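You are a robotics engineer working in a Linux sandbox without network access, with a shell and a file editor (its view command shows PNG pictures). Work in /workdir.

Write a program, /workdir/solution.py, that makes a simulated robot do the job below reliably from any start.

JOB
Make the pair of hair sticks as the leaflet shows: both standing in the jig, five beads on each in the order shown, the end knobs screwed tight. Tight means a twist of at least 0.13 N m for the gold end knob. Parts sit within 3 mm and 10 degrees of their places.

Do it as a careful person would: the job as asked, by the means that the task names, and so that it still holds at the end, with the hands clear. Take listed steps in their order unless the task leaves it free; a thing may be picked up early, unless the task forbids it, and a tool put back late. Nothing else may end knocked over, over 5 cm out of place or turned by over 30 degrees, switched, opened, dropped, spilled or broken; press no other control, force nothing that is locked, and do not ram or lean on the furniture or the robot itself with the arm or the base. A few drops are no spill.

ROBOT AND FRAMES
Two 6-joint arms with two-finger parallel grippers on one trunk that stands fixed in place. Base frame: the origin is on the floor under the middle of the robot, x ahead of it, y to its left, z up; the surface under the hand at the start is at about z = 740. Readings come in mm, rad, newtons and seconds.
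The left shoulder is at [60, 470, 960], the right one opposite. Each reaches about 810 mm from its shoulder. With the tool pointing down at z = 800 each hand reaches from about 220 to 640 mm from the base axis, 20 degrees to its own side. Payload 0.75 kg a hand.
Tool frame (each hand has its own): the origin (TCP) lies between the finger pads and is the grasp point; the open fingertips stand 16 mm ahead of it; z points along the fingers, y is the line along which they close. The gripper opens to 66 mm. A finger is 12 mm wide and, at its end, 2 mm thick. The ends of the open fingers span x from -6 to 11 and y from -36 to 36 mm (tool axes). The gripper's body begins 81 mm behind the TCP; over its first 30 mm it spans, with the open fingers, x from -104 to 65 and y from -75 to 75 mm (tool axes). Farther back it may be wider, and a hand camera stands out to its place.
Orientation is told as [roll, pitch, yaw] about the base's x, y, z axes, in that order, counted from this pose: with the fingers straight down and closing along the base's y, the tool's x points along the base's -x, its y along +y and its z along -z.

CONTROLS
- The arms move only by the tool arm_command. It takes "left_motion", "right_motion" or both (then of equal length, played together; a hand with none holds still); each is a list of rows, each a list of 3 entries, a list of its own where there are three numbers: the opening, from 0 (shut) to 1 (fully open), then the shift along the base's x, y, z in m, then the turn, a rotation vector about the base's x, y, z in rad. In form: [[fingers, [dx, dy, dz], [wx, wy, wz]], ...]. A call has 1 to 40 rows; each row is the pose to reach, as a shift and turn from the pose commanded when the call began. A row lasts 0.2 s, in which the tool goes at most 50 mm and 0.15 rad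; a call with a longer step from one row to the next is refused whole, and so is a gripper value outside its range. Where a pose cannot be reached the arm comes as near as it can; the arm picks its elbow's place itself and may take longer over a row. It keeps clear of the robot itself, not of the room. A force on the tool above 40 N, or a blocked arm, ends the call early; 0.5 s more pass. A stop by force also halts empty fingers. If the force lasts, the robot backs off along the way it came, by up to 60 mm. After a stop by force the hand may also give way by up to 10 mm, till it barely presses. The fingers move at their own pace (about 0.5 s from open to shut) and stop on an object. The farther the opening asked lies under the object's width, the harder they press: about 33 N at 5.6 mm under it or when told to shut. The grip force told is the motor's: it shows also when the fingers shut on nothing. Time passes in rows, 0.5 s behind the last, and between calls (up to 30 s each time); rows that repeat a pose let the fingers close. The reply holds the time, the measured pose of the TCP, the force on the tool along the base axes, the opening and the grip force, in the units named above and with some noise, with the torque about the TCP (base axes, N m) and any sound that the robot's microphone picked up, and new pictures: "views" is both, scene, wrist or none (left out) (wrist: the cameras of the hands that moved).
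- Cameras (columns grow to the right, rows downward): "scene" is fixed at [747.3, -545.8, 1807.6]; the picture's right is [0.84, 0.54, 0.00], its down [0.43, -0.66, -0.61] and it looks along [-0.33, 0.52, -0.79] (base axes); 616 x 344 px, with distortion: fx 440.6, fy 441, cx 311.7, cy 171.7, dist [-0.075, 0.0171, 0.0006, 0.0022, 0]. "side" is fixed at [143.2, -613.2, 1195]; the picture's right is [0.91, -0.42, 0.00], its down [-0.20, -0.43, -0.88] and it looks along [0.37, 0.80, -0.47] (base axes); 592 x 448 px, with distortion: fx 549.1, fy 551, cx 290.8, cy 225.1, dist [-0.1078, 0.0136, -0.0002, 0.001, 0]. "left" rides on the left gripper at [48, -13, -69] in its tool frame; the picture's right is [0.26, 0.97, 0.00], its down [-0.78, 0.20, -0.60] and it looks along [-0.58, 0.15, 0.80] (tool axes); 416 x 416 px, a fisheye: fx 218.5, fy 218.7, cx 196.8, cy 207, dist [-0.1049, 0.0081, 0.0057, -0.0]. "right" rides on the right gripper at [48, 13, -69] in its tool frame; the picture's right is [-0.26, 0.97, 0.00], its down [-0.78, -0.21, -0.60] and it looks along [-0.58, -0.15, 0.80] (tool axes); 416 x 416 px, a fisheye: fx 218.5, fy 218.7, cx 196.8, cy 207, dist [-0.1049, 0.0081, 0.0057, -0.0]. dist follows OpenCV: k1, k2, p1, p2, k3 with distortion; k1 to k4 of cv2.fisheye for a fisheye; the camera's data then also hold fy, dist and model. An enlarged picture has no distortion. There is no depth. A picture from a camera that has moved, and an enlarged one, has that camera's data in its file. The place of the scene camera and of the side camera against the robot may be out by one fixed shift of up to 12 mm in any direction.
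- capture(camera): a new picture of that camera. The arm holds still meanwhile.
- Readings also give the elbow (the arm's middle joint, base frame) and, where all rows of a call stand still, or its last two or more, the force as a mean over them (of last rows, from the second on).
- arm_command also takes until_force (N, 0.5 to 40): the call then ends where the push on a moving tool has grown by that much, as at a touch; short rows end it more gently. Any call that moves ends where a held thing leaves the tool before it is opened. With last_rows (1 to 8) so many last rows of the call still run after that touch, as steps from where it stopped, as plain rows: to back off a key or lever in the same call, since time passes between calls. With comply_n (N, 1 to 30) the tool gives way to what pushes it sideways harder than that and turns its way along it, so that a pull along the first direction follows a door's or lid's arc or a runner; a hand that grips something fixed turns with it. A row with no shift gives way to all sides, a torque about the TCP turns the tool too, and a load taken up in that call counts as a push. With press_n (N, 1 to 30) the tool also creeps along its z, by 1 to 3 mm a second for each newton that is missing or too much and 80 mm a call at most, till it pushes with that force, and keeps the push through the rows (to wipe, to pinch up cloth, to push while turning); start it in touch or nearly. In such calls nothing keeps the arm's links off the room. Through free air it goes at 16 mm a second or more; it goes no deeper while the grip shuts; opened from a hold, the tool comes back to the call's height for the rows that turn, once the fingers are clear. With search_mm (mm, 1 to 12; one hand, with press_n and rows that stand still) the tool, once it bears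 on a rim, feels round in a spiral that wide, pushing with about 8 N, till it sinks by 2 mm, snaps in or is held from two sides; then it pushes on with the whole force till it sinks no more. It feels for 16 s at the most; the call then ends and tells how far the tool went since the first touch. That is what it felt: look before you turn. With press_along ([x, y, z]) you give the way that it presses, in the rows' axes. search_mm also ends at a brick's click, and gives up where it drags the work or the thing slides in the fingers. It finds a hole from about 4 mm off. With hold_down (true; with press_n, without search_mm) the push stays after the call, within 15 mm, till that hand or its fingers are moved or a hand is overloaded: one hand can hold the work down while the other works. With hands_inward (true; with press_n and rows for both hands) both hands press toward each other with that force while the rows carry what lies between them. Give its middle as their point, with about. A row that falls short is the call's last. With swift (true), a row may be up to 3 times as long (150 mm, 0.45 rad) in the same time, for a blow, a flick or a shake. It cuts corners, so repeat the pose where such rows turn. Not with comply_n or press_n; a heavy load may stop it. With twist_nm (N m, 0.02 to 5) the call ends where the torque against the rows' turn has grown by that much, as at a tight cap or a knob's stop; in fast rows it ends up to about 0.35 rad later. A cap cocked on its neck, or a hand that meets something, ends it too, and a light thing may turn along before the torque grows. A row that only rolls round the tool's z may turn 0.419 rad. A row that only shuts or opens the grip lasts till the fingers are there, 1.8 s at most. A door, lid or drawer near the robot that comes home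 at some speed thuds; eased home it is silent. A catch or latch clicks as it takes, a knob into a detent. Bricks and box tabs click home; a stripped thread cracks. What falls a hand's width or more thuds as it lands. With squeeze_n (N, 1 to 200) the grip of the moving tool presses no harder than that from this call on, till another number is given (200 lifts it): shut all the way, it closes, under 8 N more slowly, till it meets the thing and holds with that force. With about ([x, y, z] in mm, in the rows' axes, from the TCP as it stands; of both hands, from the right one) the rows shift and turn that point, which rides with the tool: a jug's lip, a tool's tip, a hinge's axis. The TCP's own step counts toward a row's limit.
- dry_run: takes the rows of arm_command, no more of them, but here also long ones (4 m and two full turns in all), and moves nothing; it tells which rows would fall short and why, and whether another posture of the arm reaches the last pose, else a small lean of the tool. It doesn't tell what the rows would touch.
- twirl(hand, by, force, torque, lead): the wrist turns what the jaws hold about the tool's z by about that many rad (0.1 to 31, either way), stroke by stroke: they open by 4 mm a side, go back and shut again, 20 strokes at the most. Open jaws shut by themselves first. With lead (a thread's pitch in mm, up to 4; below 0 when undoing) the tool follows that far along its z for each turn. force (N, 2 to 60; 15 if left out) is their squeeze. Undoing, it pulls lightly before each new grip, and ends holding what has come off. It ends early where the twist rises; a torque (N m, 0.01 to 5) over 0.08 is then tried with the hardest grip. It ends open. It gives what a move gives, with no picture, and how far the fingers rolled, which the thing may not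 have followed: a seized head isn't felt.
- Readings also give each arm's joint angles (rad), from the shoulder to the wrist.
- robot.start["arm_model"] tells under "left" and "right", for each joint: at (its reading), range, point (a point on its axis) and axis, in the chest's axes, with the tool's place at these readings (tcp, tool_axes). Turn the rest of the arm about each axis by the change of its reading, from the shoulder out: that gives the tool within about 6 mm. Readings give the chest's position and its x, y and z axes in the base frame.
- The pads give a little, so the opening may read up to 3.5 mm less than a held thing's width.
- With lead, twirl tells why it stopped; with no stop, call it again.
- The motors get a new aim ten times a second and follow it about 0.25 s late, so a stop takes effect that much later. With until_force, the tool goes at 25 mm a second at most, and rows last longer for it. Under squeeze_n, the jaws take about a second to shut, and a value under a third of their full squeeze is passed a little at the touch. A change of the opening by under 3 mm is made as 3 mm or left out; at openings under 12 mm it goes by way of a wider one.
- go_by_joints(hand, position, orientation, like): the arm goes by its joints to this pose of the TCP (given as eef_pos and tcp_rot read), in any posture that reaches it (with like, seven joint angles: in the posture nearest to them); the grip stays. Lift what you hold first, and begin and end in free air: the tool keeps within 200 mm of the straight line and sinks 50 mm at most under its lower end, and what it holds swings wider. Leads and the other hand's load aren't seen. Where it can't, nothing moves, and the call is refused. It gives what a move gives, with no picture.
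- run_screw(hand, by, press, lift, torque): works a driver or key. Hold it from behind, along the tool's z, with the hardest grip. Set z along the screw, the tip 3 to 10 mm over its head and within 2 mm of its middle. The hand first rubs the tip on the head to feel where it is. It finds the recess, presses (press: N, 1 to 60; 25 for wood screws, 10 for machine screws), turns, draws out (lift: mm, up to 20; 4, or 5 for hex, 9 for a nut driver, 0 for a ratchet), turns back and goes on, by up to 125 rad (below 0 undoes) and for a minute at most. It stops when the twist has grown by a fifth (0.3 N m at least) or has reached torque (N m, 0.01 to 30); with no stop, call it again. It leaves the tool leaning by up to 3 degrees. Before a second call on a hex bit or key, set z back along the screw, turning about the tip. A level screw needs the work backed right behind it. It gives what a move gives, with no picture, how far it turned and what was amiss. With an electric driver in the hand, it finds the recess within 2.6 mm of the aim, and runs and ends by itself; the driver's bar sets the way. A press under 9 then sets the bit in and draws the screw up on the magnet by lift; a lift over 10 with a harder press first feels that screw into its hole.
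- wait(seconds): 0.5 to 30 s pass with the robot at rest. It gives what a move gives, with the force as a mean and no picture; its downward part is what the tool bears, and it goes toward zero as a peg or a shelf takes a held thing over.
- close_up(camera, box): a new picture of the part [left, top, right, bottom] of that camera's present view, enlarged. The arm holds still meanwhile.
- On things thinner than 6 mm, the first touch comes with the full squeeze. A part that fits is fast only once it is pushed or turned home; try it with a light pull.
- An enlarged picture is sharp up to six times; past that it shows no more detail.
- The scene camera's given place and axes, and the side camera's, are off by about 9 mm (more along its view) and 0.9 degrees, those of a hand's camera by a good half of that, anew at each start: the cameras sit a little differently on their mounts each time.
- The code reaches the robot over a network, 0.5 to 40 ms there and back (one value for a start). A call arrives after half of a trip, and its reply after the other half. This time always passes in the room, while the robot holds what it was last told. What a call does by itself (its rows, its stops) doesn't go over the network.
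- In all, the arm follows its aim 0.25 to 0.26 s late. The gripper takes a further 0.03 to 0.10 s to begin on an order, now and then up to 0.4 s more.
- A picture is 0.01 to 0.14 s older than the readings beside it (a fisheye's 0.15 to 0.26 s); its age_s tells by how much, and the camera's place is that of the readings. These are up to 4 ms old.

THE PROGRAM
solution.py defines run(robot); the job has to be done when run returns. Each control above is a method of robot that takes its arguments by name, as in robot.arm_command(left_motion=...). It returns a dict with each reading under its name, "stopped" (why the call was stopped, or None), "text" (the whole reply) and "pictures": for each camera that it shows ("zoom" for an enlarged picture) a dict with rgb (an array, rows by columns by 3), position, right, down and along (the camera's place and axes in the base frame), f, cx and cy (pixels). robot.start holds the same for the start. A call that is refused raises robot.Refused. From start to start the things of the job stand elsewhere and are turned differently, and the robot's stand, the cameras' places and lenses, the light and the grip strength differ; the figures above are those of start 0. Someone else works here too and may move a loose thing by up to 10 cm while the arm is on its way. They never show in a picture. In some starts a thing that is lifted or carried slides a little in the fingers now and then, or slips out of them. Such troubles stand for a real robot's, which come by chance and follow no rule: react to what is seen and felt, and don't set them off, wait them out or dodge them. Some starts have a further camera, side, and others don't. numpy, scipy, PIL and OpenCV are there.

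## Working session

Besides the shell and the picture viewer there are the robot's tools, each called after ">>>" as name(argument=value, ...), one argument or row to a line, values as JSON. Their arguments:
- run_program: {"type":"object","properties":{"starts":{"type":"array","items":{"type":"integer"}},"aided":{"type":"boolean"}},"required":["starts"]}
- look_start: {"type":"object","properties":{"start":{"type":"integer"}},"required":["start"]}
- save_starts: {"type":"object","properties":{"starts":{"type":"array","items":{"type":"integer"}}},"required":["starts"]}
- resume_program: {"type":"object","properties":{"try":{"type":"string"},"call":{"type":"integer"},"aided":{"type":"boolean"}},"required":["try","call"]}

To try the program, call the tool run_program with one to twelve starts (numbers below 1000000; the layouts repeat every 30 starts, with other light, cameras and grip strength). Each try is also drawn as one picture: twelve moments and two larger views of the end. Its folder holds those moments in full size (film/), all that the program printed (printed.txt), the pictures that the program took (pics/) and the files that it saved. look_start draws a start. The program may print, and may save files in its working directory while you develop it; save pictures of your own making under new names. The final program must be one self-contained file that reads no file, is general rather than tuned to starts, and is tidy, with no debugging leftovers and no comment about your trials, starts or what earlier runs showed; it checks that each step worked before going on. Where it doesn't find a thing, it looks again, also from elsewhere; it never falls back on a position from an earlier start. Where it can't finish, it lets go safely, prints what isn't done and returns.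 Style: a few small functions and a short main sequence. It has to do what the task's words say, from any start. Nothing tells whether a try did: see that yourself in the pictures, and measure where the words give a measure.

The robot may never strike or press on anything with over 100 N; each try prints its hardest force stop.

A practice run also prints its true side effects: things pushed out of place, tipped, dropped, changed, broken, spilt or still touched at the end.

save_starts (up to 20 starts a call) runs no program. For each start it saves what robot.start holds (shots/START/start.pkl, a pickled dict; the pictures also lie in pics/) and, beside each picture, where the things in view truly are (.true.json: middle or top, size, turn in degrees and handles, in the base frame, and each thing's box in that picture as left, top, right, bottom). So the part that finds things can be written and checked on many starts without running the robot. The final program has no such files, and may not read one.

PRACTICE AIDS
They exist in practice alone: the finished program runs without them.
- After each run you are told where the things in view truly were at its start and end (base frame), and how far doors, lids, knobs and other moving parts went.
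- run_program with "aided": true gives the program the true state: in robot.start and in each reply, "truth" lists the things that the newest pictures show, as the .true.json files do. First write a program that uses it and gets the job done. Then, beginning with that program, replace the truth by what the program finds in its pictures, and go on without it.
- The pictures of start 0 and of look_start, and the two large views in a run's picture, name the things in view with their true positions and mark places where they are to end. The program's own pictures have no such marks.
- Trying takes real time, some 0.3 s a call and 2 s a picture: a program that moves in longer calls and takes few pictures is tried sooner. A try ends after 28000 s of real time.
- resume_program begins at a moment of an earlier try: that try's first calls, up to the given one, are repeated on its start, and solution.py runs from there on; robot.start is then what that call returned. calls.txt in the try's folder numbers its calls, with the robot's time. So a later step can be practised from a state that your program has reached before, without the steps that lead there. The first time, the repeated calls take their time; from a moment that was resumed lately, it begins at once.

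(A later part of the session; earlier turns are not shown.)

```bash
cd /workdir; mkdir -p tmp; cat > tmp/ov.py <<'E'
import pickle,numpy as np,json,glob,cv2
ims=[]
for s in range(30):
    d=pickle.load(open(f'shots/{s}/start.pkl','rb'))
    th={}
    for f in glob.glob(f'shots/{s}/pics/*.true.json'):
        for t in json.load(open(f))['things']:
            th[(t['name'],tuple(t['centre']))]=t
    print(s,list(d['pictures']),d['left_eef_pos'],d['right_eef_pos'],d['pictures']['scene']['position'],d['pictures']['scene']['rgb'].shape, d['chest position'])
    for k,t in sorted(th.items()):
        if 'bead' not in k[0] or 'tray' in k[0]: print('    ',k,t['size'],t['yaw'],t['tilt'],t['foot_top_z'])
    print('    ',sorted(set((k[0],tuple(t['size'])) for k,t in th.items() if 'bead' in k[0] and 'tray' not in k[0])) if s<6 else sorted(k[0] for k in th if 'bead' in k[0] and 'tray' not in k[0]))
    ims.append(cv2.resize(d['pictures']['scene']['rgb'],(616,344))[:,:,::-1])
for i in range(0,30,9):
    c=ims[i:i+9]
    while len(c)<9:c.append(np.zeros_like(ims[0]))
    cv2.imwrite(f'tmp/ov{i//9}.png',np.vstack([np.hstack(c[j:j+3]) for j in range(0,9,3)]))
E
python3 tmp/ov.py
```

```text
0 ['scene', 'right', 'left', 'side'] [342.6, 290.9, 1055.9] [352.1, -36.7, 1022.3] [ 747.3 -545.8 1807.6] (344, 616, 3) [0.0, 0.0, 959.8]
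     ('bead tray', (412.0, -121.0, 744.0)) [210.0, 170.0, 9.0] -116.0 0 [740.0, 749.0]
     ('brown hair stick', (388.0, 302.0, 764.0)) [14.0, 14.0, 194.0] 0.0 90 [757.0, 772.0]
     ('brown hair stick', (436.0, 302.0, 764.0)) [14.0, 14.0, 194.0] 0.0 90 [757.0, 772.0]
     ('gold end knob', (537.0, 277.0, 757.0)) [16.0, 16.0, 18.0] -90.0 0 [748.0, 766.0]
     ('gold end knob', (539.0, 323.0, 757.0)) [16.0, 16.0, 18.0] -91.0 0 [748.0, 766.0]
     [('gold spacer bead', (15.0, 14.0, 9.0)), ('orange barrel bead', (18.0, 17.0, 14.0)), ('pink barrel bead', (18.0, 17.0, 14.0)), ('purple drum bead', (16.0, 15.0, 11.0)), ('teal faceted bead', (18.0, 17.0, 14.0)), ('white pearl bead', (20.0, 19.0, 16.0))]
1 ['scene', 'right', 'left', 'side'] [337.0, 248.4, 1093.5] [351.4, -37.1, 982.8] [ 196.9 -592.8 1427.5] (344, 616, 3) [0.1, -0.0, 960.0]
     ('bead tray', (446.0, -200.0, 744.0)) [210.0, 170.0, 9.0] -115.0 0 [740.0, 749.0]
     ('brown hair stick', (438.0, 302.0, 764.0)) [14.0, 14.0, 194.0] 0.0 90 [757.0, 772.0]
     ('brown hair stick', (486.0, 302.0, 764.0)) [14.0, 14.0, 194.0] 0.0 90 [757.0, 772.0]
     ('gold end knob', (591.0, 270.0, 757.0)) [16.0, 16.0, 18.0] -86.0 0 [748.0, 766.0]
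     ('gold end knob', (592.0, 324.0, 757.0)) [16.0, 16.0, 18.0] -90.0 0 [748.0, 766.0]
     [('gold spacer bead', (15.0, 14.0, 9.0)), ('orange barrel bead', (18.0, 17.0, 14.0)), ('pink barrel bead', (18.0, 17.0, 14.0)), ('purple drum bead', (16.0, 15.0, 11.0)), ('teal faceted bead', (18.0, 17.0, 14.0)), ('white pearl bead', (20.0, 19.0, 16.0))]
2 ['scene', 'right', 'left', 'side'] [417.1, 329.8, 1080.2] [287.9, -36.0, 1066.2] [ 702.6 -450.4 1450.1] (344, 616, 3) [-0.3, 0.2, 960.0]
     ('bead tray', (387.0, -147.0, 744.0)) [210.0, 170.0, 9.0] -82.0 0 [740.0, 749.0]
     ('brown hair stick', (338.0, 302.0, 764.0)) [14.0, 14.0, 194.0] 0.0 90 [757.0, 772.0]
     ('brown hair stick', (386.0, 302.0, 764.0)) [14.0, 14.0, 194.0] 0.0 90 [757.0, 772.0]
     ('gold end knob', (493.0, 345.0, 757.0)) [16.0, 16.0, 18.0] 69.0 0 [748.0, 766.0]
     ('gold end knob', (495.0, 277.0, 757.0)) [16.0, 16.0, 18.0] -92.0 0 [748.0, 766.0]
     [('gold spacer bead', (15.0, 14.0, 9.0)), ('orange barrel bead', (18.0, 17.0, 14.0)), ('pink barrel bead', (18.0, 17.0, 14.0)), ('purple drum bead', (16.0, 15.0, 11.0)), ('teal faceted bead', (18.0, 17.0, 14.0)), ('white pearl bead', (20.0, 19.0, 16.0))]
3 ['scene', 'right', 'left', 'side'] [350.4, 229.1, 1076.7] [345.9, -75.5, 983.5] [ 278.4 -749.8 1138.6] (344, 616, 3) [-0.1, -0.1, 960.0]
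     ('bead tray', (380.0, -201.0, 744.0)) [210.0, 170.0, 9.0] -89.0 0 [740.0, 749.0]
     ('brown hair stick', (338.0, 302.0, 764.0)) [14.0, 14.0, 194.0] 0.0 90 [757.0, 772.0]
     ('brown hair stick', (386.0, 302.0, 764.0)) [14.0, 14.0, 194.0] 0.0 90 [757.0, 772.0]
     ('gold end knob', (496.0, 321.0, 757.0)) [16.0, 16.0, 18.0] -91.0 0 [748.0, 766.0]
     ('gold end knob', (535.0, 240.0, 748.0)) [16.0, 16.0, 18.0] -22.0 90 [738.0, 757.0]
     [('gold spacer bead', (15.0, 14.0, 9.0)), ('orange barrel bead', (18.0, 17.0, 14.0)), ('pink barrel bead', (18.0, 17.0, 14.0)), ('purple drum bead', (16.0, 15.0, 11.0)), ('teal faceted bead', (18.0, 17.0, 14.0)), ('white pearl bead', (20.0, 19.0, 16.0))]
4 ['scene', 'right', 'left', 'side'] [387.6, 315.6, 1090.9] [289.5, 8.1, 1021.1] [ 443.2 -472.1 1520.4] (344, 616, 3) [-0.0, -0.0, 960.0]
     ('bead tray', (394.0, -122.0, 744.0)) [210.0, 170.0, 9.0] -75.0 0 [740.0, 749.0]
     ('brown hair stick', (388.0, 352.0, 764.0)) [14.0, 14.0, 194.0] 0.0 90 [757.0, 772.0]
     ('brown hair stick', (436.0, 352.0, 764.0)) [14.0, 14.0, 194.0] 0.0 90 [757.0, 772.0]
     ('gold end knob', (542.0, 326.0, 757.0)) [16.0, 16.0, 18.0] -90.0 0 [748.0, 766.0]
     ('gold end knob', (542.0, 374.0, 757.0)) [16.0, 16.0, 18.0] -90.0 0 [748.0, 766.0]
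     [('gold spacer bead', (15.0, 14.0, 9.0)), ('orange barrel bead', (18.0, 17.0, 14.0)), ('pink barrel bead', (18.0, 17.0, 14.0)), ('purple drum bead', (16.0, 15.0, 11.0)), ('teal faceted bead', (18.0, 17.0, 14.0)), ('white pearl bead', (20.0, 19.0, 16.0))]
5 ['scene', 'right', 'left', 'side'] [294.3, 197.9, 1109.8] [281.2, -70.4, 1065.4] [ 163.  -589.4 1397.4] (344, 616, 3) [0.1, 0.0, 959.8]
     ('bead tray', (482.0, -192.0, 744.0)) [210.0, 170.0, 9.0] -88.0 0 [740.0, 749.0]
     ('brown hair stick', (388.0, 302.0, 764.0)) [14.0, 14.0, 194.0] 0.0 90 [757.0, 772.0]
     ('brown hair stick', (436.0, 302.0, 764.0)) [14.0, 14.0, 194.0] 0.0 90 [757.0, 772.0]
     ('gold end knob', (534.0, 249.0, 755.0)) [16.0, 16.0, 18.0] 17.0 27 [743.0, 768.0]
     ('gold end knob', (542.0, 324.0, 757.0)) [16.0, 16.0, 18.0] -90.0 0 [748.0, 766.0]
     [('gold spacer bead', (15.0, 14.0, 9.0)), ('orange barrel bead', (18.0, 17.0, 14.0)), ('pink barrel bead', (18.0, 17.0, 14.0)), ('purple drum bead', (16.0, 15.0, 11.0)), ('teal faceted bead', (18.0, 17.0, 14.0)), ('white pearl bead', (20.0, 19.0, 16.0))]
6 ['scene', 'right', 'left', 'side'] [340.3, 330.1, 1108.4] [353.7, 6.6, 984.7] [ 672.4 -228.6 1587.8] (344, 616, 3) [0.0, 0.1, 960.0]
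     ('bead tray', (406.0, -90.0, 744.0)) [210.0, 170.0, 9.0] -109.0 0 [740.0, 749.0]
     ('brown hair stick', (338.0, 402.0, 764.0)) [14.0, 14.0, 194.0] 0.0 90 [757.0, 772.0]
     ('brown hair stick', (386.0, 402.0, 764.0)) [14.0, 14.0, 194.0] 0.0 90 [757.0, 772.0]
     ('gold end knob', (485.0, 382.0, 757.0)) [16.0, 16.0, 18.0] -85.0 0 [748.0, 766.0]
     ('gold end knob', (492.0, 424.0, 757.0)) [16.0, 16.0, 18.0] -90.0 0 [748.0, 766.0]
     ['gold spacer bead', 'gold spacer bead', 'orange barrel bead', 'pink barrel bead', 'pink barrel bead', 'purple drum bead', 'purple drum bead', 'teal faceted bead', 'teal faceted bead', 'white pearl bead', 'white pearl bead']
7 ['scene', 'right', 'left', 'side'] [341.6, 303.5, 1109.0] [345.2, -76.6, 984.0] [ 667.1 -784.8 1662.1] (344, 616, 3) [0.1, 0.0, 960.1]
     ('bead tray', (348.0, -188.0, 744.0)) [210.0, 170.0, 9.0] -110.0 0 [740.0, 749.0]
     ('brown hair stick', (338.0, 302.0, 764.0)) [14.0, 14.0, 194.0] 0.0 90 [757.0, 772.0]
     ('brown hair stick', (386.0, 302.0, 764.0)) [14.0, 14.0, 194.0] 0.0 90 [757.0, 772.0]
     ('gold end knob', (494.0, 298.0, 757.0)) [16.0, 16.0, 18.0] -103.0 0 [748.0, 766.0]
     ('gold end knob', (497.0, 332.0, 757.0)) [16.0, 16.0, 18.0] -87.0 0 [748.0, 766.0]
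     ['gold spacer bead', 'gold spacer bead', 'orange barrel bead', 'pink barrel bead', 'pink barrel bead', 'purple drum bead', 'purple drum bead', 'teal faceted bead', 'teal faceted bead', 'white pearl bead', 'white pearl bead']
8 ['scene', 'right', 'left', 'side'] [404.6, 428.5, 1104.9] [288.8, 20.3, 982.5] [ 203.9 -652.8 1344.6] (344, 616, 3) [-0.2, -0.0, 960.0]
     ('bead tray', (361.0, -160.0, 744.0)) [210.0, 170.0, 9.0] -117.0 0 [740.0, 749.0]
     ('brown hair stick', (288.0, 352.0, 764.0)) [14.0, 14.0, 194.0] 0.0 90 [757.0, 772.0]
     ('brown hair stick', (336.0, 352.0, 764.0)) [14.0, 14.0, 194.0] 0.0 90 [757.0, 772.0]
     ('gold end knob', (442.0, 326.0, 757.0)) [16.0, 16.0, 18.0] -90.0 0 [748.0, 766.0]
     ('gold end knob', (447.0, 373.0, 757.0)) [16.0, 16.0, 18.0] -86.0 0 [748.0, 766.0]
     ['gold spacer bead', 'gold spacer bead', 'orange barrel bead', 'pink barrel bead', 'pink barrel bead', 'purple drum bead', 'purple drum bead', 'teal faceted bead', 'teal faceted bead', 'white pearl bead', 'white pearl bead']
9 ['scene', 'right', 'left', 'side'] [355.5, 375.5, 1078.3] [289.3, 11.1, 982.5] [ 560.4 -252.2 1580.8] (344, 616, 3) [-0.1, 0.1, 959.9]
     ('bead tray', (338.0, -73.0, 744.0)) [210.0, 170.0, 9.0] -113.0 0 [740.0, 749.0]
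     ('brown hair stick', (288.0, 402.0, 764.0)) [14.0, 14.0, 194.0] 0.0 90 [757.0, 772.0]
     ('brown hair stick', (336.0, 402.0, 764.0)) [14.0, 14.0, 194.0] 0.0 90 [757.0, 772.0]
     ('gold end knob', (432.0, 391.0, 757.0)) [16.0, 16.0, 18.0] -73.0 0 [748.0, 766.0]
     ('gold end knob', (447.0, 426.0, 757.0)) [16.0, 16.0, 18.0] -85.0 0 [748.0, 766.0]
     ['gold spacer bead', 'gold spacer bead', 'orange barrel bead', 'pink barrel bead', 'pink barrel bead', 'purple drum bead', 'purple drum bead', 'teal faceted bead', 'teal faceted bead', 'white pearl bead', 'white pearl bead']
10 ['scene', 'right', 'left', 'side'] [331.2, 255.9, 1112.5] [288.0, -36.4, 1069.4] [ 676.2 -408.6 1553. ] (344, 616, 3) [-0.0, -0.1, 959.9]
     ('bead tray', (378.0, -207.0, 744.0)) [210.0, 170.0, 9.0] -110.0 0 [740.0, 749.0]
     ('brown hair stick', (338.0, 302.0, 764.0)) [14.0, 14.0, 194.0] 0.0 90 [757.0, 772.0]
     ('brown hair stick', (386.0, 302.0, 764.0)) [14.0, 14.0, 194.0] 0.0 90 [757.0, 772.0]
     ('gold end knob', (488.0, 331.0, 757.0)) [16.0, 16.0, 18.0] -91.0 0 [748.0, 766.0]
     ('gold end knob', (497.0, 277.0, 757.0)) [16.0, 16.0, 18.0] -90.0 0 [748.0, 766.0]
     ['gold spacer bead', 'gold spacer bead', 'orange barrel bead', 'pink barrel bead', 'pink barrel bead', 'purple drum bead', 'purple drum bead', 'teal faceted bead', 'teal faceted bead', 'white pearl bead', 'white pearl bead']
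11 ['scene', 'right', 'left', 'side'] [406.7, 350.7, 1017.7] [352.3, -33.0, 983.0] [ 588.4 -512.1 1388.7] (344, 616, 3) [0.1, -0.1, 959.9]
     ('bead tray', (344.0, -135.0, 744.0)) [210.0, 170.0, 9.0] -102.0 0 [740.0, 749.0]
     ('brown hair stick', (338.0, 302.0, 764.0)) [14.0, 14.0, 194.0] 0.0 90 [757.0, 772.0]
     ('brown hair stick', (386.0, 302.0, 764.0)) [14.0, 14.0, 194.0] 0.0 90 [757.0, 772.0]
     ('gold end knob', (492.0, 276.0, 757.0)) [16.0, 16.0, 18.0] -90.0 0 [748.0, 766.0]
     ('gold end knob', (493.0, 322.0, 757.0)) [16.0, 16.0, 18.0] -88.0 0 [748.0, 766.0]
     ['gold spacer bead', 'gold spacer bead', 'orange barrel bead', 'pink barrel bead', 'pink barrel bead', 'purple drum bead', 'purple drum bead', 'teal faceted bead', 'teal faceted bead', 'white pearl bead', 'white pearl bead']
12 ['scene', 'right', 'left', 'side'] [331.2, 256.6, 1104.1] [353.4, -13.4, 983.0] [ 456.2 -604.3 1428.2] (344, 616, 3) [0.0, -0.1, 959.9]
     ('bead tray', (410.0, -163.0, 744.0)) [210.0, 170.0, 9.0] -65.0 0 [740.0, 749.0]
     ('brown hair stick', (338.0, 302.0, 764.0)) [14.0, 14.0, 194.0] 0.0 90 [757.0, 772.0]
     ('brown hair stick', (386.0, 302.0, 764.0)) [14.0, 14.0, 194.0] 0.0 90 [757.0, 772.0]
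     ('gold end knob', (492.0, 276.0, 757.0)) [16.0, 16.0, 18.0] -90.0 0 [748.0, 766.0]
     ('gold end knob', (493.0, 327.0, 757.0)) [16.0, 16.0, 18.0] -95.0 0 [748.0, 766.0]
     ['gold spacer bead', 'gold spacer bead', 'orange barrel bead', 'pink barrel bead', 'pink barrel bead', 'purple drum bead', 'purple drum bead', 'teal faceted bead', 'teal faceted bead', 'white pearl bead', 'white pearl bead']
13 ['scene', 'right', 'left', 'side'] [399.3, 380.3, 1025.7] [287.4, -37.6, 1056.6] [-240.  -359.8 1396.7] (344, 616, 3) [-0.1, -0.0, 960.1]
     ('bead tray', (395.0, -192.0, 744.0)) [210.0, 170.0, 9.0] -81.0 0 [740.0, 749.0]
     ('brown hair stick', (338.0, 302.0, 764.0)) [14.0, 14.0, 194.0] 0.0 90 [757.0, 772.0]
     ('brown hair stick', (386.0, 302.0, 764.0)) [14.0, 14.0, 194.0] 0.0 90 [757.0, 772.0]
     ('gold end knob', (448.0, 373.0, 748.0)) [16.0, 16.0, 18.0] 140.0 86 [739.0, 757.0]
     ('gold end knob', (493.0, 274.0, 757.0)) [16.0, 16.0, 18.0] -93.0 0 [748.0, 766.0]
     ['gold spacer bead', 'gold spacer bead', 'orange barrel bead', 'pink barrel bead', 'pink barrel bead', 'purple drum bead', 'purple drum bead', 'teal faceted bead', 'teal faceted bead', 'white pearl bead', 'white pearl bead']
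14 ['scene', 'right', 'left', 'side'] [419.7, 370.6, 1057.7] [353.8, -6.2, 982.5] [ 574.9 -391.1 1528.1] (344, 616, 3) [0.0, 0.1, 959.8]
     ('brown hair stick', (338.0, 302.0, 764.0)) [14.0, 14.0, 194.0] 0.0 90 [757.0, 772.0]
     ('brown hair stick', (386.0, 302.0, 764.0)) [14.0, 14.0, 194.0] 0.0 90 [757.0, 772.0]
     ('gold end knob', (491.0, 320.0, 757.0)) [16.0, 16.0, 18.0] -84.0 0 [748.0, 766.0]
     ('gold end knob', (492.0, 276.0, 757.0)) [16.0, 16.0, 18.0] -90.0 0 [748.0, 766.0]
     ['gold spacer bead', 'gold spacer bead', 'green faceted bead', 'orange barrel bead', 'pink barrel bead', 'pink barrel bead', 'purple drum bead', 'purple drum bead', 'teal faceted bead', 'teal faceted bead', 'white pearl bead', 'white pearl bead']
15 ['scene', 'right', 'left', 'side'] [347.9, 294.0, 1070.9] [348.0, -65.7, 1019.7] [ 331.3 -603.6 1430.6] (344, 616, 3) [-0.0, -0.1, 960.1]
     ('bead tray', (455.0, -140.0, 744.0)) [210.0, 170.0, 9.0] -83.0 0 [740.0, 749.0]
     ('brown hair stick', (438.0, 302.0, 764.0)) [14.0, 14.0, 194.0] 0.0 90 [757.0, 772.0]
     ('brown hair stick', (486.0, 302.0, 764.0)) [14.0, 14.0, 194.0] 0.0 90 [757.0, 772.0]
     ('gold end knob', (591.0, 318.0, 757.0)) [16.0, 16.0, 18.0] -85.0 0 [748.0, 766.0]
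     ('gold end knob', (592.0, 276.0, 757.0)) [16.0, 16.0, 18.0] -90.0 0 [748.0, 766.0]
     ['gold spacer bead', 'gold spacer bead', 'orange barrel bead', 'pink barrel bead', 'pink barrel bead', 'purple drum bead', 'purple drum bead', 'teal faceted bead', 'teal faceted bead', 'white pearl bead', 'white pearl bead']
16 ['scene', 'right', 'left', 'side'] [424.8, 337.0, 1021.8] [286.6, -44.1, 1058.9] [-227.5  448.9 1368.4] (344, 616, 3) [-0.1, -0.1, 960.2]
     ('bead tray', (409.0, -198.0, 744.0)) [210.0, 170.0, 9.0] -69.0 0 [740.0, 749.0]
     ('brown hair stick', (338.0, 302.0, 764.0)) [14.0, 14.0, 194.0] 0.0 90 [757.0, 772.0]
     ('brown hair stick', (386.0, 302.0, 764.0)) [14.0, 14.0, 194.0] 0.0 90 [757.0, 772.0]
     ('gold end knob', (482.0, 313.0, 757.0)) [16.0, 16.0, 18.0] -51.0 0 [748.0, 766.0]
     ('gold end knob', (486.0, 271.0, 757.0)) [16.0, 16.0, 18.0] -86.0 0 [748.0, 766.0]
     ['gold spacer bead', 'gold spacer bead', 'orange barrel bead', 'pink barrel bead', 'pink barrel bead', 'purple drum bead', 'purple drum bead', 'teal faceted bead', 'teal faceted bead', 'white pearl bead', 'white pearl bead']
17 ['scene', 'right', 'left', 'side'] [399.0, 334.6, 1016.2] [348.9, -60.3, 1006.9] [ 710.4 -759.9 1682.4] (344, 616, 3) [0.1, -0.0, 960.1]
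     ('bead tray', (361.0, -116.0, 744.0)) [210.0, 170.0, 9.0] -119.0 0 [740.0, 749.0]
     ('brown hair stick', (338.0, 302.0, 764.0)) [14.0, 14.0, 194.0] 0.0 90 [757.0, 772.0]
     ('brown hair stick', (386.0, 302.0, 764.0)) [14.0, 14.0, 194.0] 0.0 90 [757.0, 772.0]
     ('gold end knob', (491.0, 331.0, 757.0)) [16.0, 16.0, 18.0] -88.0 0 [748.0, 766.0]
     ('gold end knob', (492.0, 276.0, 757.0)) [16.0, 16.0, 18.0] -90.0 0 [748.0, 766.0]
     ['gold spacer bead', 'gold spacer bead', 'orange barrel bead', 'pink barrel bead', 'pink barrel bead', 'purple drum bead', 'purple drum bead', 'teal faceted bead', 'teal faceted bead', 'white pearl bead', 'white pearl bead']
18 ['scene', 'right', 'left', 'side'] [390.1, 399.0, 1045.3] [289.0, -23.2, 1058.3] [ 626.4  179.5 1728.9] (344, 616, 3) [-0.1, 0.1, 960.1]
     ('bead tray', (440.0, -158.0, 744.0)) [210.0, 170.0, 9.0] -94.0 0 [740.0, 749.0]
     ('brown hair stick', (388.0, 352.0, 764.0)) [14.0, 14.0, 194.0] 0.0 90 [757.0, 772.0]
     ('brown hair stick', (436.0, 352.0, 764.0)) [14.0, 14.0, 194.0] 0.0 90 [757.0, 772.0]
     ('gold end knob', (539.0, 379.0, 757.0)) [16.0, 16.0, 18.0] -100.0 0 [748.0, 766.0]
     ('gold end knob', (541.0, 318.0, 757.0)) [16.0, 16.0, 18.0] -90.0 0 [748.0, 766.0]
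     ['gold spacer bead', 'gold spacer bead', 'orange barrel bead', 'pink barrel bead', 'pink barrel bead', 'purple drum bead', 'purple drum bead', 'teal faceted bead', 'teal faceted bead', 'white pearl bead', 'white pearl bead']
19 ['scene', 'right', 'left', 'side'] [393.4, 425.6, 1016.4] [288.0, 28.8, 982.5] [ 479.  -528.5 1382.6] (344, 616, 3) [-0.0, -0.1, 960.0]
     ('bead tray', (325.0, -96.0, 744.0)) [210.0, 170.0, 9.0] -83.0 0 [740.0, 749.0]
     ('brown hair stick', (288.0, 402.0, 764.0)) [14.0, 14.0, 194.0] 0.0 90 [757.0, 772.0]
     ('brown hair stick', (336.0, 402.0, 764.0)) [14.0, 14.0, 194.0] 0.0 90 [757.0, 772.0]
     ('gold end knob', (439.0, 378.0, 757.0)) [16.0, 16.0, 18.0] -99.0 0 [748.0, 766.0]
     ('gold end knob', (446.0, 437.0, 757.0)) [16.0, 16.0, 18.0] -14.0 0 [748.0, 766.0]
     ['gold spacer bead', 'gold spacer bead', 'orange barrel bead', 'pink barrel bead', 'pink barrel bead', 'purple drum bead', 'purple drum bead', 'teal faceted bead', 'teal faceted bead', 'white pearl bead', 'white pearl bead']
20 ['scene', 'right', 'left', 'side'] [279.4, 345.7, 1082.3] [288.0, 26.7, 982.9] [ 249.6 -608.3 1072.8] (344, 616, 3) [-0.1, 0.2, 960.0]
     ('bead tray', (422.0, -25.0, 744.0)) [210.0, 170.0, 9.0] -87.0 0 [740.0, 749.0]
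     ('brown hair stick', (388.0, 402.0, 764.0)) [14.0, 14.0, 194.0] 0.0 90 [757.0, 772.0]
     ('brown hair stick', (436.0, 402.0, 764.0)) [14.0, 14.0, 194.0] 0.0 90 [757.0, 772.0]
     ('gold end knob', (542.0, 367.0, 757.0)) [16.0, 16.0, 18.0] 139.0 0 [748.0, 766.0]
     ('gold end knob', (548.0, 424.0, 757.0)) [16.0, 16.0, 18.0] -87.0 0 [748.0, 766.0]
     ['gold spacer bead', 'gold spacer bead', 'orange barrel bead', 'pink barrel bead', 'pink barrel bead', 'purple drum bead', 'purple drum bead', 'teal faceted bead', 'teal faceted bead', 'white pearl bead', 'white pearl bead']
21 ['scene', 'right', 'left', 'side'] [294.3, 198.1, 1098.3] [289.7, -18.5, 1052.9] [ 557.5 -523.  1449.6] (344, 616, 3) [-0.0, 0.2, 959.8]
     ('bead tray', (368.0, -171.0, 744.0)) [210.0, 170.0, 9.0] -107.0 0 [740.0, 749.0]
     ('brown hair stick', (338.0, 302.0, 764.0)) [14.0, 14.0, 194.0] 0.0 90 [757.0, 772.0]
     ('brown hair stick', (386.0, 302.0, 764.0)) [14.0, 14.0, 194.0] 0.0 90 [757.0, 772.0]
     ('gold end knob', (491.0, 269.0, 757.0)) [16.0, 16.0, 18.0] -90.0 0 [748.0, 766.0]
     ('gold end knob', (492.0, 324.0, 757.0)) [16.0, 16.0, 18.0] -90.0 0 [748.0, 766.0]
     ['gold spacer bead', 'gold spacer bead', 'orange barrel bead', 'pink barrel bead', 'pink barrel bead', 'purple drum bead', 'purple drum bead', 'teal faceted bead', 'teal faceted bead', 'white pearl bead', 'white pearl bead']
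22 ['scene', 'right', 'left', 'side'] [347.8, 233.4, 1040.9] [344.7, -80.2, 983.7] [ 389.  -662.7 1451.7] (344, 616, 3) [-0.1, 0.2, 960.1]
     ('bead tray', (422.0, -153.0, 744.0)) [210.0, 170.0, 9.0] -109.0 0 [740.0, 749.0]
     ('brown hair stick', (388.0, 302.0, 764.0)) [14.0, 14.0, 194.0] 0.0 90 [757.0, 772.0]
     ('brown hair stick', (436.0, 302.0, 764.0)) [14.0, 14.0, 194.0] 0.0 90 [757.0, 772.0]
     ('gold end knob', (539.0, 277.0, 757.0)) [16.0, 16.0, 18.0] -93.0 0 [748.0, 766.0]
     ('gold end knob', (542.0, 333.0, 757.0)) [16.0, 16.0, 18.0] -94.0 0 [748.0, 766.0]
     ['gold spacer bead', 'gold spacer bead', 'orange barrel bead', 'pink barrel bead', 'pink barrel bead', 'purple drum bead', 'purple drum bead', 'teal faceted bead', 'teal faceted bead', 'white pearl bead', 'white pearl bead']
23 ['scene', 'right', 'left', 'side'] [363.6, 328.6, 1030.3] [348.1, -63.8, 983.4] [ 155.4 -600.4 1393. ] (344, 616, 3) [0.1, -0.0, 960.0]
     ('bead tray', (422.0, -137.0, 744.0)) [210.0, 170.0, 9.0] -88.0 0 [740.0, 749.0]
     ('brown hair stick', (438.0, 302.0, 764.0)) [14.0, 14.0, 194.0] 0.0 90 [757.0, 772.0]
     ('brown hair stick', (486.0, 302.0, 764.0)) [14.0, 14.0, 194.0] 0.0 90 [757.0, 772.0]
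     ('gold end knob', (590.0, 329.0, 757.0)) [16.0, 16.0, 18.0] -86.0 0 [748.0, 766.0]
     ('gold end knob', (596.0, 280.0, 757.0)) [16.0, 16.0, 18.0] -93.0 0 [748.0, 766.0]
     ['gold spacer bead', 'gold spacer bead', 'orange barrel bead', 'pink barrel bead', 'pink barrel bead', 'purple drum bead', 'purple drum bead', 'teal faceted bead', 'teal faceted bead', 'white pearl bead', 'white pearl bead']
24 ['scene', 'right', 'left', 'side'] [408.8, 406.8, 1041.4] [288.9, 20.6, 982.8] [ 402.9 -521.1 1468.1] (344, 616, 3) [0.0, 0.0, 959.9]
     ('bead tray', (318.0, -133.0, 744.0)) [210.0, 170.0, 9.0] -71.0 0 [740.0, 749.0]
     ('brown hair stick', (288.0, 352.0, 764.0)) [14.0, 14.0, 194.0] 0.0 90 [757.0, 772.0]
     ('brown hair stick', (336.0, 352.0, 764.0)) [14.0, 14.0, 194.0] 0.0 90 [757.0, 772.0]
     ('gold end knob', (441.0, 322.0, 757.0)) [16.0, 16.0, 18.0] -90.0 0 [748.0, 766.0]
     ('gold end knob', (442.0, 374.0, 757.0)) [16.0, 16.0, 18.0] -90.0 0 [748.0, 766.0]
     ['gold spacer bead', 'gold spacer bead', 'orange barrel bead', 'pink barrel bead', 'pink barrel bead', 'purple drum bead', 'purple drum bead', 'teal faceted bead', 'teal faceted bead', 'white pearl bead', 'white pearl bead']
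25 ['scene', 'right', 'left', 'side'] [361.3, 211.0, 1025.6] [345.2, -77.9, 983.7] [ 455.5 -782.6 1169.3] (344, 616, 3) [-0.1, -0.0, 960.2]
     ('bead tray', (446.0, -172.0, 744.0)) [210.0, 170.0, 9.0] -96.0 0 [740.0, 749.0]
     ('brown hair stick', (438.0, 302.0, 764.0)) [14.0, 14.0, 194.0] 0.0 90 [757.0, 772.0]
     ('brown hair stick', (486.0, 302.0, 764.0)) [14.0, 14.0, 194.0] 0.0 90 [757.0, 772.0]
     ('gold end knob', (592.0, 324.0, 757.0)) [16.0, 16.0, 18.0] -90.0 0 [748.0, 766.0]
     ('gold end knob', (597.0, 273.0, 757.0)) [16.0, 16.0, 18.0] -100.0 0 [748.0, 766.0]
     ['gold spacer bead', 'gold spacer bead', 'orange barrel bead', 'pink barrel bead', 'pink barrel bead', 'purple drum bead', 'purple drum bead', 'teal faceted bead', 'teal faceted bead', 'white pearl bead', 'white pearl bead']
26 ['scene', 'right', 'left', 'side'] [408.4, 387.6, 1010.4] [348.9, -62.0, 1007.6] [-267.4  495.  1411.5] (344, 616, 3) [-0.0, 0.1, 959.9]
     ('bead tray', (352.0, -121.0, 744.0)) [210.0, 170.0, 9.0] -121.0 0 [740.0, 749.0]
     ('brown hair stick', (338.0, 302.0, 764.0)) [14.0, 14.0, 194.0] 0.0 90 [757.0, 772.0]
     ('brown hair stick', (386.0, 302.0, 764.0)) [14.0, 14.0, 194.0] 0.0 90 [757.0, 772.0]
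     ('gold end knob', (490.0, 333.0, 757.0)) [16.0, 16.0, 18.0] -90.0 0 [748.0, 766.0]
     ('gold end knob', (493.0, 280.0, 757.0)) [16.0, 16.0, 18.0] -93.0 0 [748.0, 766.0]
     ['gold spacer bead', 'gold spacer bead', 'orange barrel bead', 'pink barrel bead', 'pink barrel bead', 'purple drum bead', 'purple drum bead', 'teal faceted bead', 'teal faceted bead', 'white pearl bead', 'white pearl bead']
27 ['scene', 'right', 'left', 'side'] [365.5, 371.9, 1057.5] [351.3, -42.4, 1005.4] [ 598.8 -589.2 1384.3] (344, 616, 3) [0.1, -0.0, 959.8]
     ('bead tray', (386.0, -130.0, 744.0)) [210.0, 170.0, 9.0] -117.0 0 [740.0, 749.0]
     ('brown hair stick', (338.0, 352.0, 764.0)) [14.0, 14.0, 194.0] 0.0 90 [757.0, 772.0]
     ('brown hair stick', (386.0, 352.0, 764.0)) [14.0, 14.0, 194.0] 0.0 90 [757.0, 772.0]
     ('gold end knob', (492.0, 374.0, 757.0)) [16.0, 16.0, 18.0] -90.0 0 [748.0, 766.0]
     ('gold end knob', (497.0, 321.0, 757.0)) [16.0, 16.0, 18.0] -93.0 0 [748.0, 766.0]
     ['gold spacer bead', 'gold spacer bead', 'orange barrel bead', 'pink barrel bead', 'pink barrel bead', 'purple drum bead', 'purple drum bead', 'teal faceted bead', 'teal faceted bead', 'white pearl bead', 'white pearl bead']
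28 ['scene', 'right', 'left', 'side'] [315.2, 275.5, 1098.9] [288.1, -34.8, 1051.0] [-211.7  505.5 1329.9] (344, 616, 3) [0.1, 0.1, 959.9]
     ('bead tray', (438.0, -185.0, 744.0)) [210.0, 170.0, 9.0] -74.0 0 [740.0, 749.0]
     ('brown hair stick', (338.0, 302.0, 764.0)) [14.0, 14.0, 194.0] 0.0 90 [757.0, 772.0]
     ('brown hair stick', (386.0, 302.0, 764.0)) [14.0, 14.0, 194.0] 0.0 90 [757.0, 772.0]
     ('gold end knob', (492.0, 276.0, 757.0)) [16.0, 16.0, 18.0] -90.0 0 [748.0, 766.0]
     ('gold end knob', (492.0, 318.0, 757.0)) [16.0, 16.0, 18.0] -89.0 0 [748.0, 766.0]
     ['gold spacer bead', 'gold spacer bead', 'orange barrel bead', 'pink barrel bead', 'pink barrel bead', 'purple drum bead', 'purple drum bead', 'teal faceted bead', 'teal faceted bead', 'white pearl bead', 'white pearl bead']
29 ['scene', 'right', 'left', 'side'] [352.4, 301.0, 1009.5] [352.8, -20.0, 982.5] [-129.1 -515.5 1395.7] (344, 616, 3) [-0.1, -0.0, 960.0]
     ('bead tray', (310.0, -135.0, 744.0)) [210.0, 170.0, 9.0] -118.0 0 [740.0, 749.0]
     ('brown hair stick', (288.0, 302.0, 764.0)) [14.0, 14.0, 194.0] 0.0 90 [757.0, 772.0]
     ('brown hair stick', (336.0, 302.0, 764.0)) [14.0, 14.0, 194.0] 0.0 90 [757.0, 772.0]
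     ('gold end knob', (442.0, 276.0, 757.0)) [16.0, 16.0, 18.0] -90.0 0 [748.0, 766.0]
     ('gold end knob', (447.0, 318.0, 757.0)) [16.0, 16.0, 18.0] -87.0 0 [748.0, 766.0]
     ['gold spacer bead', 'gold spacer bead', 'orange barrel bead', 'pink barrel bead', 'pink barrel bead', 'purple drum bead', 'purple drum bead', 'teal faceted bead', 'teal faceted bead', 'white pearl bead', 'white pearl bead']
```

View /workdir/tmp/ov0.png

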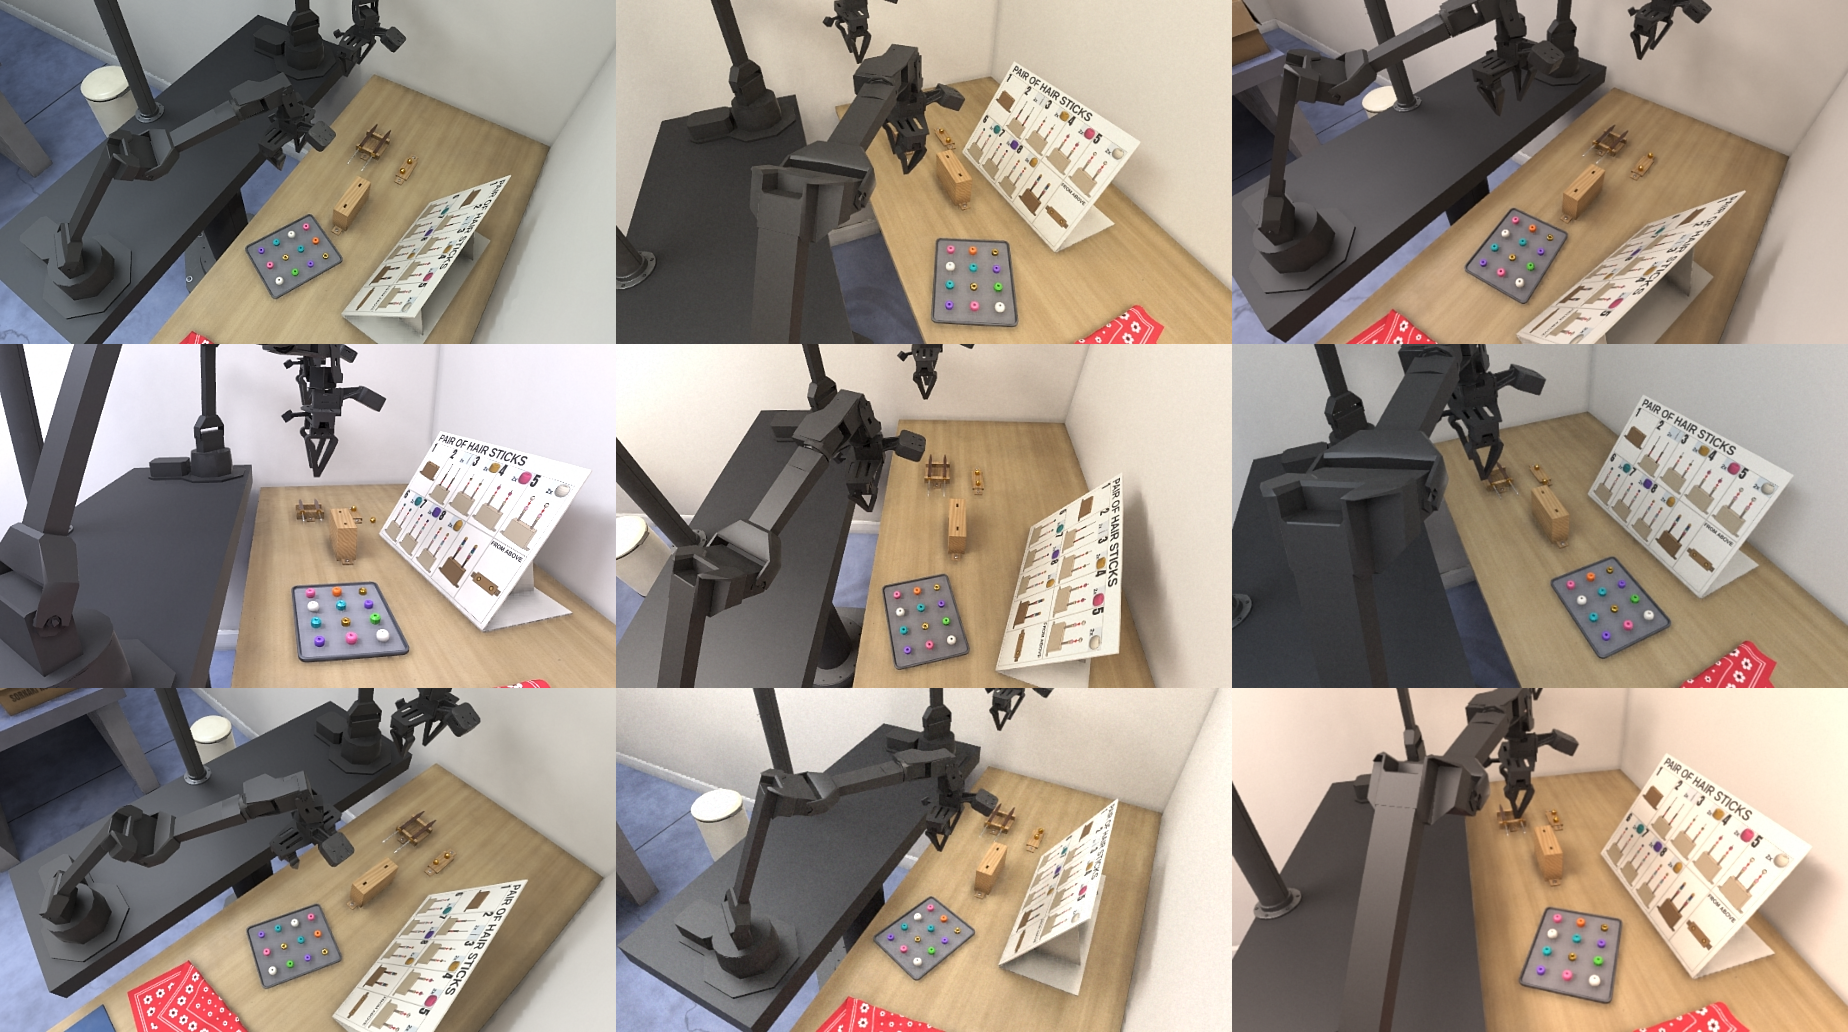

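```bash
cd /workdir; cat > solution.py <<'E'
import numpy as np
def run(robot):
    r=robot.close_up(camera='scene',box=[370,80,600,290]); print(r['text']); print({k:(v if k!='rgb' else v.shape) for k,v in r['pictures']['zoom'].items()})
    r=robot.close_up(camera='scene',box=[400,85,510,175])
    r=robot.close_up(camera='scene',box=[480,105,595,215])
    r=robot.close_up(camera='scene',box=[375,140,475,235])
    r=robot.close_up(camera='scene',box=[435,165,545,285])
    r=robot.close_up(camera='scene',box=[285,145,385,225])
    r=robot.close_up(camera='scene',box=[290,235,410,320])
    print(robot.start.get('truth'))
    print([m for m in dir(robot) if not m.startswith('_')])
E
```

```text
(no output)
```

>>> run_program(
  starts=[3],
  aided=true,
)

```text
start 3: the program ran to its end; ended at 0 s after 7 calls; force stops 0; side effects: none; picture: runs/004_start3/film.png
truly, at the start (base frame, mm): brown hair stick middle [338.0, 302.0, 764.0], turned 0.0 degrees; gold spacer bead middle [381.0, -224.0, 748.0], turned -89.0 degrees; pink barrel bead middle [329.0, -134.0, 751.0], turned -89.0 degrees; white pearl bead middle [432.0, -269.0, 752.0], turned -89.0 degrees; teal faceted bead middle [380.0, -179.0, 751.0], turned -89.0 degrees; purple drum bead middle [332.0, -272.0, 749.0], turned -89.0 degrees; brown hair stick middle [386.0, 302.0, 764.0], turned 0.0 degrees; gold spacer bead middle [429.0, -131.0, 748.0], turned -89.0 degrees; pink barrel bead middle [382.0, -270.0, 751.0], turned -89.0 degrees; white pearl bead middle [330.0, -180.0, 752.0], turned -89.0 degrees; teal faceted bead middle [331.0, -226.0, 751.0], turned -89.0 degrees; purple drum bead middle [430.0, -177.0, 749.0], turned -89.0 degrees; gold end knob middle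 [496.0, 321.0, 757.0], turned -91.0 degrees; gold end knob middle [535.0, 240.0, 748.0], turned -22.0 degrees; orange barrel bead middle [379.0, -133.0, 751.0], turned -89.0 degrees; bead tray middle [380.0, -201.0, 744.0], turned -89.0 degrees
truly, at the end (base frame, mm): brown hair stick middle [338.0, 302.0, 764.0], turned 0.0 degrees; gold spacer bead middle [381.0, -224.0, 748.0], turned -89.0 degrees; pink barrel bead middle [329.0, -134.0, 751.0], turned -89.0 degrees; white pearl bead middle [432.0, -269.0, 752.0], turned -89.0 degrees; teal faceted bead middle [380.0, -179.0, 751.0], turned -89.0 degrees; purple drum bead middle [332.0, -272.0, 749.0], turned -89.0 degrees; brown hair stick middle [386.0, 302.0, 764.0], turned 0.0 degrees; gold spacer bead middle [429.0, -131.0, 748.0], turned -89.0 degrees; pink barrel bead middle [382.0, -270.0, 751.0], turned -89.0 degrees; white pearl bead middle [330.0, -180.0, 752.0], turned -89.0 degrees; teal faceted bead middle [331.0, -226.0, 751.0], turned -89.0 degrees; purple drum bead middle [430.0, -177.0, 749.0], turned -89.0 degrees; gold end knob middle [496.0, 321.0, 757.0], turned -91.0 degrees; gold end knob middle [535.0, 240.0, 748.0], turned -22.0 degrees; orange barrel bead middle [379.0, -133.0, 751.0], turned -89.0 degrees; bead tray middle [380.0, -201.0, 744.0], turned -89.0 degrees
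0.3376, -0.9409]), 'along': array([ 0.0735,  0.938 , -0.3386]), 'f': 607.9, 'cx': 86.6, 'cy': 151.3, 'age_s': 0.117, 'rgb': (346, 616, 3)}
[{'name': 'brown hair stick', 'centre': [338.0, 302.0, 764.0], 'size': [14.0, 14.0, 194.0], 'yaw': 0.0, 'tilt': 90, 'foot_top_z': [757.0, 772.0]}, {'name': 'gold spacer bead', 'centre': [381.0, -224.0, 748.0], 'size': [15.0, 14.0, 9.0], 'yaw': -89.0, 'tilt': 0, 'foot_top_z': [744.0, 753.0]}, {'name': 'pink barrel bead', 'centre': [329.0, -134.0, 751.0], 'size': [18.0, 17.0, 14.0], 'yaw': -89.0, 'tilt': 0, 'foot_top_z': [744.0, 758.0]}, {'name': 'white pearl bead', 'centre': [432.0, -269.0, 752.0], 'size': [20.0, 19.0, 16.0], 'yaw': -89.0, 'tilt': 0, 'foot_top_z': [744.0, 760.0]}, {'name': 'teal faceted bead', 'centre': [380.0, -179.0, 751.0], 'size': [18.0, 17.0, 14.0], 'yaw': -89.0, 'tilt': 0, 'foot_top_z': [744.0, 758.0]}, {'name': 'purple drum bead', 'centre': [332.0, -272.0, 749.0], 'size': [16.0, 15.0, 11.0], 'yaw': -89.0, 'tilt': 0, 'foot_top_z': [744.0, 755.0]}, {'name': 'brown hair stick', 'centre': [386.0, 302.0, 764.0], 'size': [14.0, 14.0, 194.0], 'yaw': 0.0, 'tilt': 90, 'foot_top_z': [757.0, 772.0]}, {'name': 'gold spacer bead', 'centre': [429.0, -131.0, 748.0], 'size': [15.0, 14.0, 9.0], 'yaw': -89.0, 'tilt': 0, 'foot_top_z': [744.0, 753.0]}, {'name': 'pink barrel bead', 'centre': [382.0, -270.0, 751.0], 'size': [18.0, 17.0, 14.0], 'yaw': -89.0, 'tilt': 0, 'foot_top_z': [744.0, 758.0]}, {'name': 'white pearl bead', 'centre': [330.0, -180.0, 752.0], 'size': [20.0, 19.0, 16.0], 'yaw': -89.0, 'tilt': 0, 'foot_top_z': [744.0, 760.0]}, {'name': 'teal faceted bead', 'centre': [331.0, -226.0, 751.0], 'size': [18.0, 17.0, 14.0], 'yaw': -89.0, 'tilt': 0, 'foot_top_z': [744.0, 758.0]}, {'name': 'purple drum bead', 'centre': [430.0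, -177.0, 749.0], 'size': [16.0, 15.0, 11.0], 'yaw': -89.0, 'tilt': 0, 'foot_top_z': [744.0, 755.0]}, {'name': 'gold end knob', 'centre': [496.0, 321.0, 757.0], 'size': [16.0, 16.0, 18.0], 'yaw': -91.0, 'tilt': 0, 'foot_top_z': [748.0, 766.0]}, {'name': 'gold end knob', 'centre': [535.0, 240.0, 748.0], 'size': [16.0, 16.0, 18.0], 'yaw': -22.0, 'tilt': 90, 'foot_top_z': [738.0, 757.0]}, {'name': 'orange barrel bead', 'centre': [379.0, -133.0, 751.0], 'size': [18.0, 17.0, 14.0], 'yaw': -89.0, 'tilt': 0, 'foot_top_z': [744.0, 758.0]}, {'name': 'bead tray', 'centre': [380.0, -201.0, 744.0], 'size': [210.0, 170.0, 9.0], 'yaw': -89.0, 'tilt': 0, 'foot_top_z': [740.0, 749.0]}]
['Refused', 'start']
```

```bash
cd /workdir; ls -R runs/004_start3; cat runs/004_start3/calls.txt; head -c 1500 runs/004_start3/printed.txt; cat > tmp/mont.py <<'E'
import sys,cv2,numpy as np
# usage: mont.py out cols scale files...
out,cols,sc=sys.argv[1],int(sys.argv[2]),float(sys.argv[3])
ims=[cv2.imread(f) for f in sys.argv[4:]]
ims=[cv2.resize(i,None,fx=sc,fy=sc,interpolation=cv2.INTER_AREA if sc<1 else cv2.INTER_CUBIC) for i in ims]
for i,f in zip(ims,sys.argv[4:]): cv2.putText(i,f.split('/')[-1][:-4],(2,12),0,0.4,(0,255,255),1)
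h=max(i.shape[0] for i in ims);w=max(i.shape[1] for i in ims)
rows=(len(ims)+cols-1)//cols
M=np.zeros((rows*h,cols*w,3),np.uint8)
for k,i in enumerate(ims): M[k//cols*h:k//cols*h+i.shape[0],k%cols*w:k%cols*w+i.shape[1]]=i
cv2.imwrite(out,M)
E
python3 tmp/mont.py tmp/m.png 3 1 runs/004_start3/pics/*zoom*.png
```

```text
runs/004_start3:
calls.txt
film
film.png
pics
printed.txt
solution.py

runs/004_start3/film:
00_0s.png
01_0s.png
02_0s.png
03_0s.png
04_0s.png
05_0s.png
06_0s.png
07_0s.png
08_0s.png
09_0s.png
10_0s.png
11_0s.png

runs/004_start3/pics:
000_left.json
000_left.png
000_right.json
000_right.png
000_scene.json
000_scene.png
000_side.json
000_side.png
001_zoom.json
001_zoom.png
002_zoom.json
002_zoom.png
003_zoom.json
003_zoom.png
004_zoom.json
004_zoom.png
005_zoom.json
005_zoom.png
006_zoom.json
006_zoom.png
007_zoom.json
007_zoom.png
1 0.0 s close_up
2 0.1 s close_up
3 0.1 s close_up
4 0.1 s close_up
5 0.1 s close_up
6 0.1 s close_up
7 0.1 s close_up
1.58 times; it has an f, cx and cy of its own
{'position': array([ 278.4, -749.8, 1138.6]), 'right': array([ 0.9969, -0.0781,  0.    ]), 'down': array([-0.0264, -0.3376, -0.9409]), 'along': array([ 0.0735,  0.938 , -0.3386]), 'f': 607.9, 'cx': 86.6, 'cy': 151.3, 'age_s': 0.117, 'rgb': (346, 616, 3)}
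[{'name': 'brown hair stick', 'centre': [338.0, 302.0, 764.0], 'size': [14.0, 14.0, 194.0], 'yaw': 0.0, 'tilt': 90, 'foot_top_z': [757.0, 772.0]}, {'name': 'gold spacer bead', 'centre': [381.0, -224.0, 748.0], 'size': [15.0, 14.0, 9.0], 'yaw': -89.0, 'tilt': 0, 'foot_top_z': [744.0, 753.0]}, {'name': 'pink barrel bead', 'centre': [329.0, -134.0, 751.0], 'size': [18.0, 17.0, 14.0], 'yaw': -89.0, 'tilt': 0, 'foot_top_z': [744.0, 758.0]}, {'name': 'white pearl bead', 'centre': [432.0, -269.0, 752.0], 'size': [20.0, 19.0, 16.0], 'yaw': -89.0, 'tilt': 0, 'foot_top_z': [744.0, 760.0]}, {'name': 'teal faceted bead', 'centre': [380.0, -179.0, 751.0], 'size': [18.0, 17.0, 14.0], 'yaw': -89.0, 'tilt': 0, 'foot_top_z': [744.0, 758.0]}, {'name': 'purple drum bead', 'centre': [332.0, -272.0, 749.0], 'size': [16.0, 15.0, 11.0], 'yaw': -89.0, 'tilt': 0, 'foot_top_z': [744.0, 755.0]}, {'name': 'brown hair stick', 'centre': [386.0, 302.0, 764.0], 'size': [14.0, 14.0, 194.0], 'yaw': 0.0, 'tilt': 90, 'foot_top_z': [757.0, 772.0]}, {'name': 'gold spacer bead', 'centre': [429.0, -131.0, 748.0], 'size': [15.0, 14.0, 9.0], 'yaw': -89.0, 'tilt': 0, 'foot_top_z': [744.0, 753.0]}, {'name': 'pink barrel bea
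```

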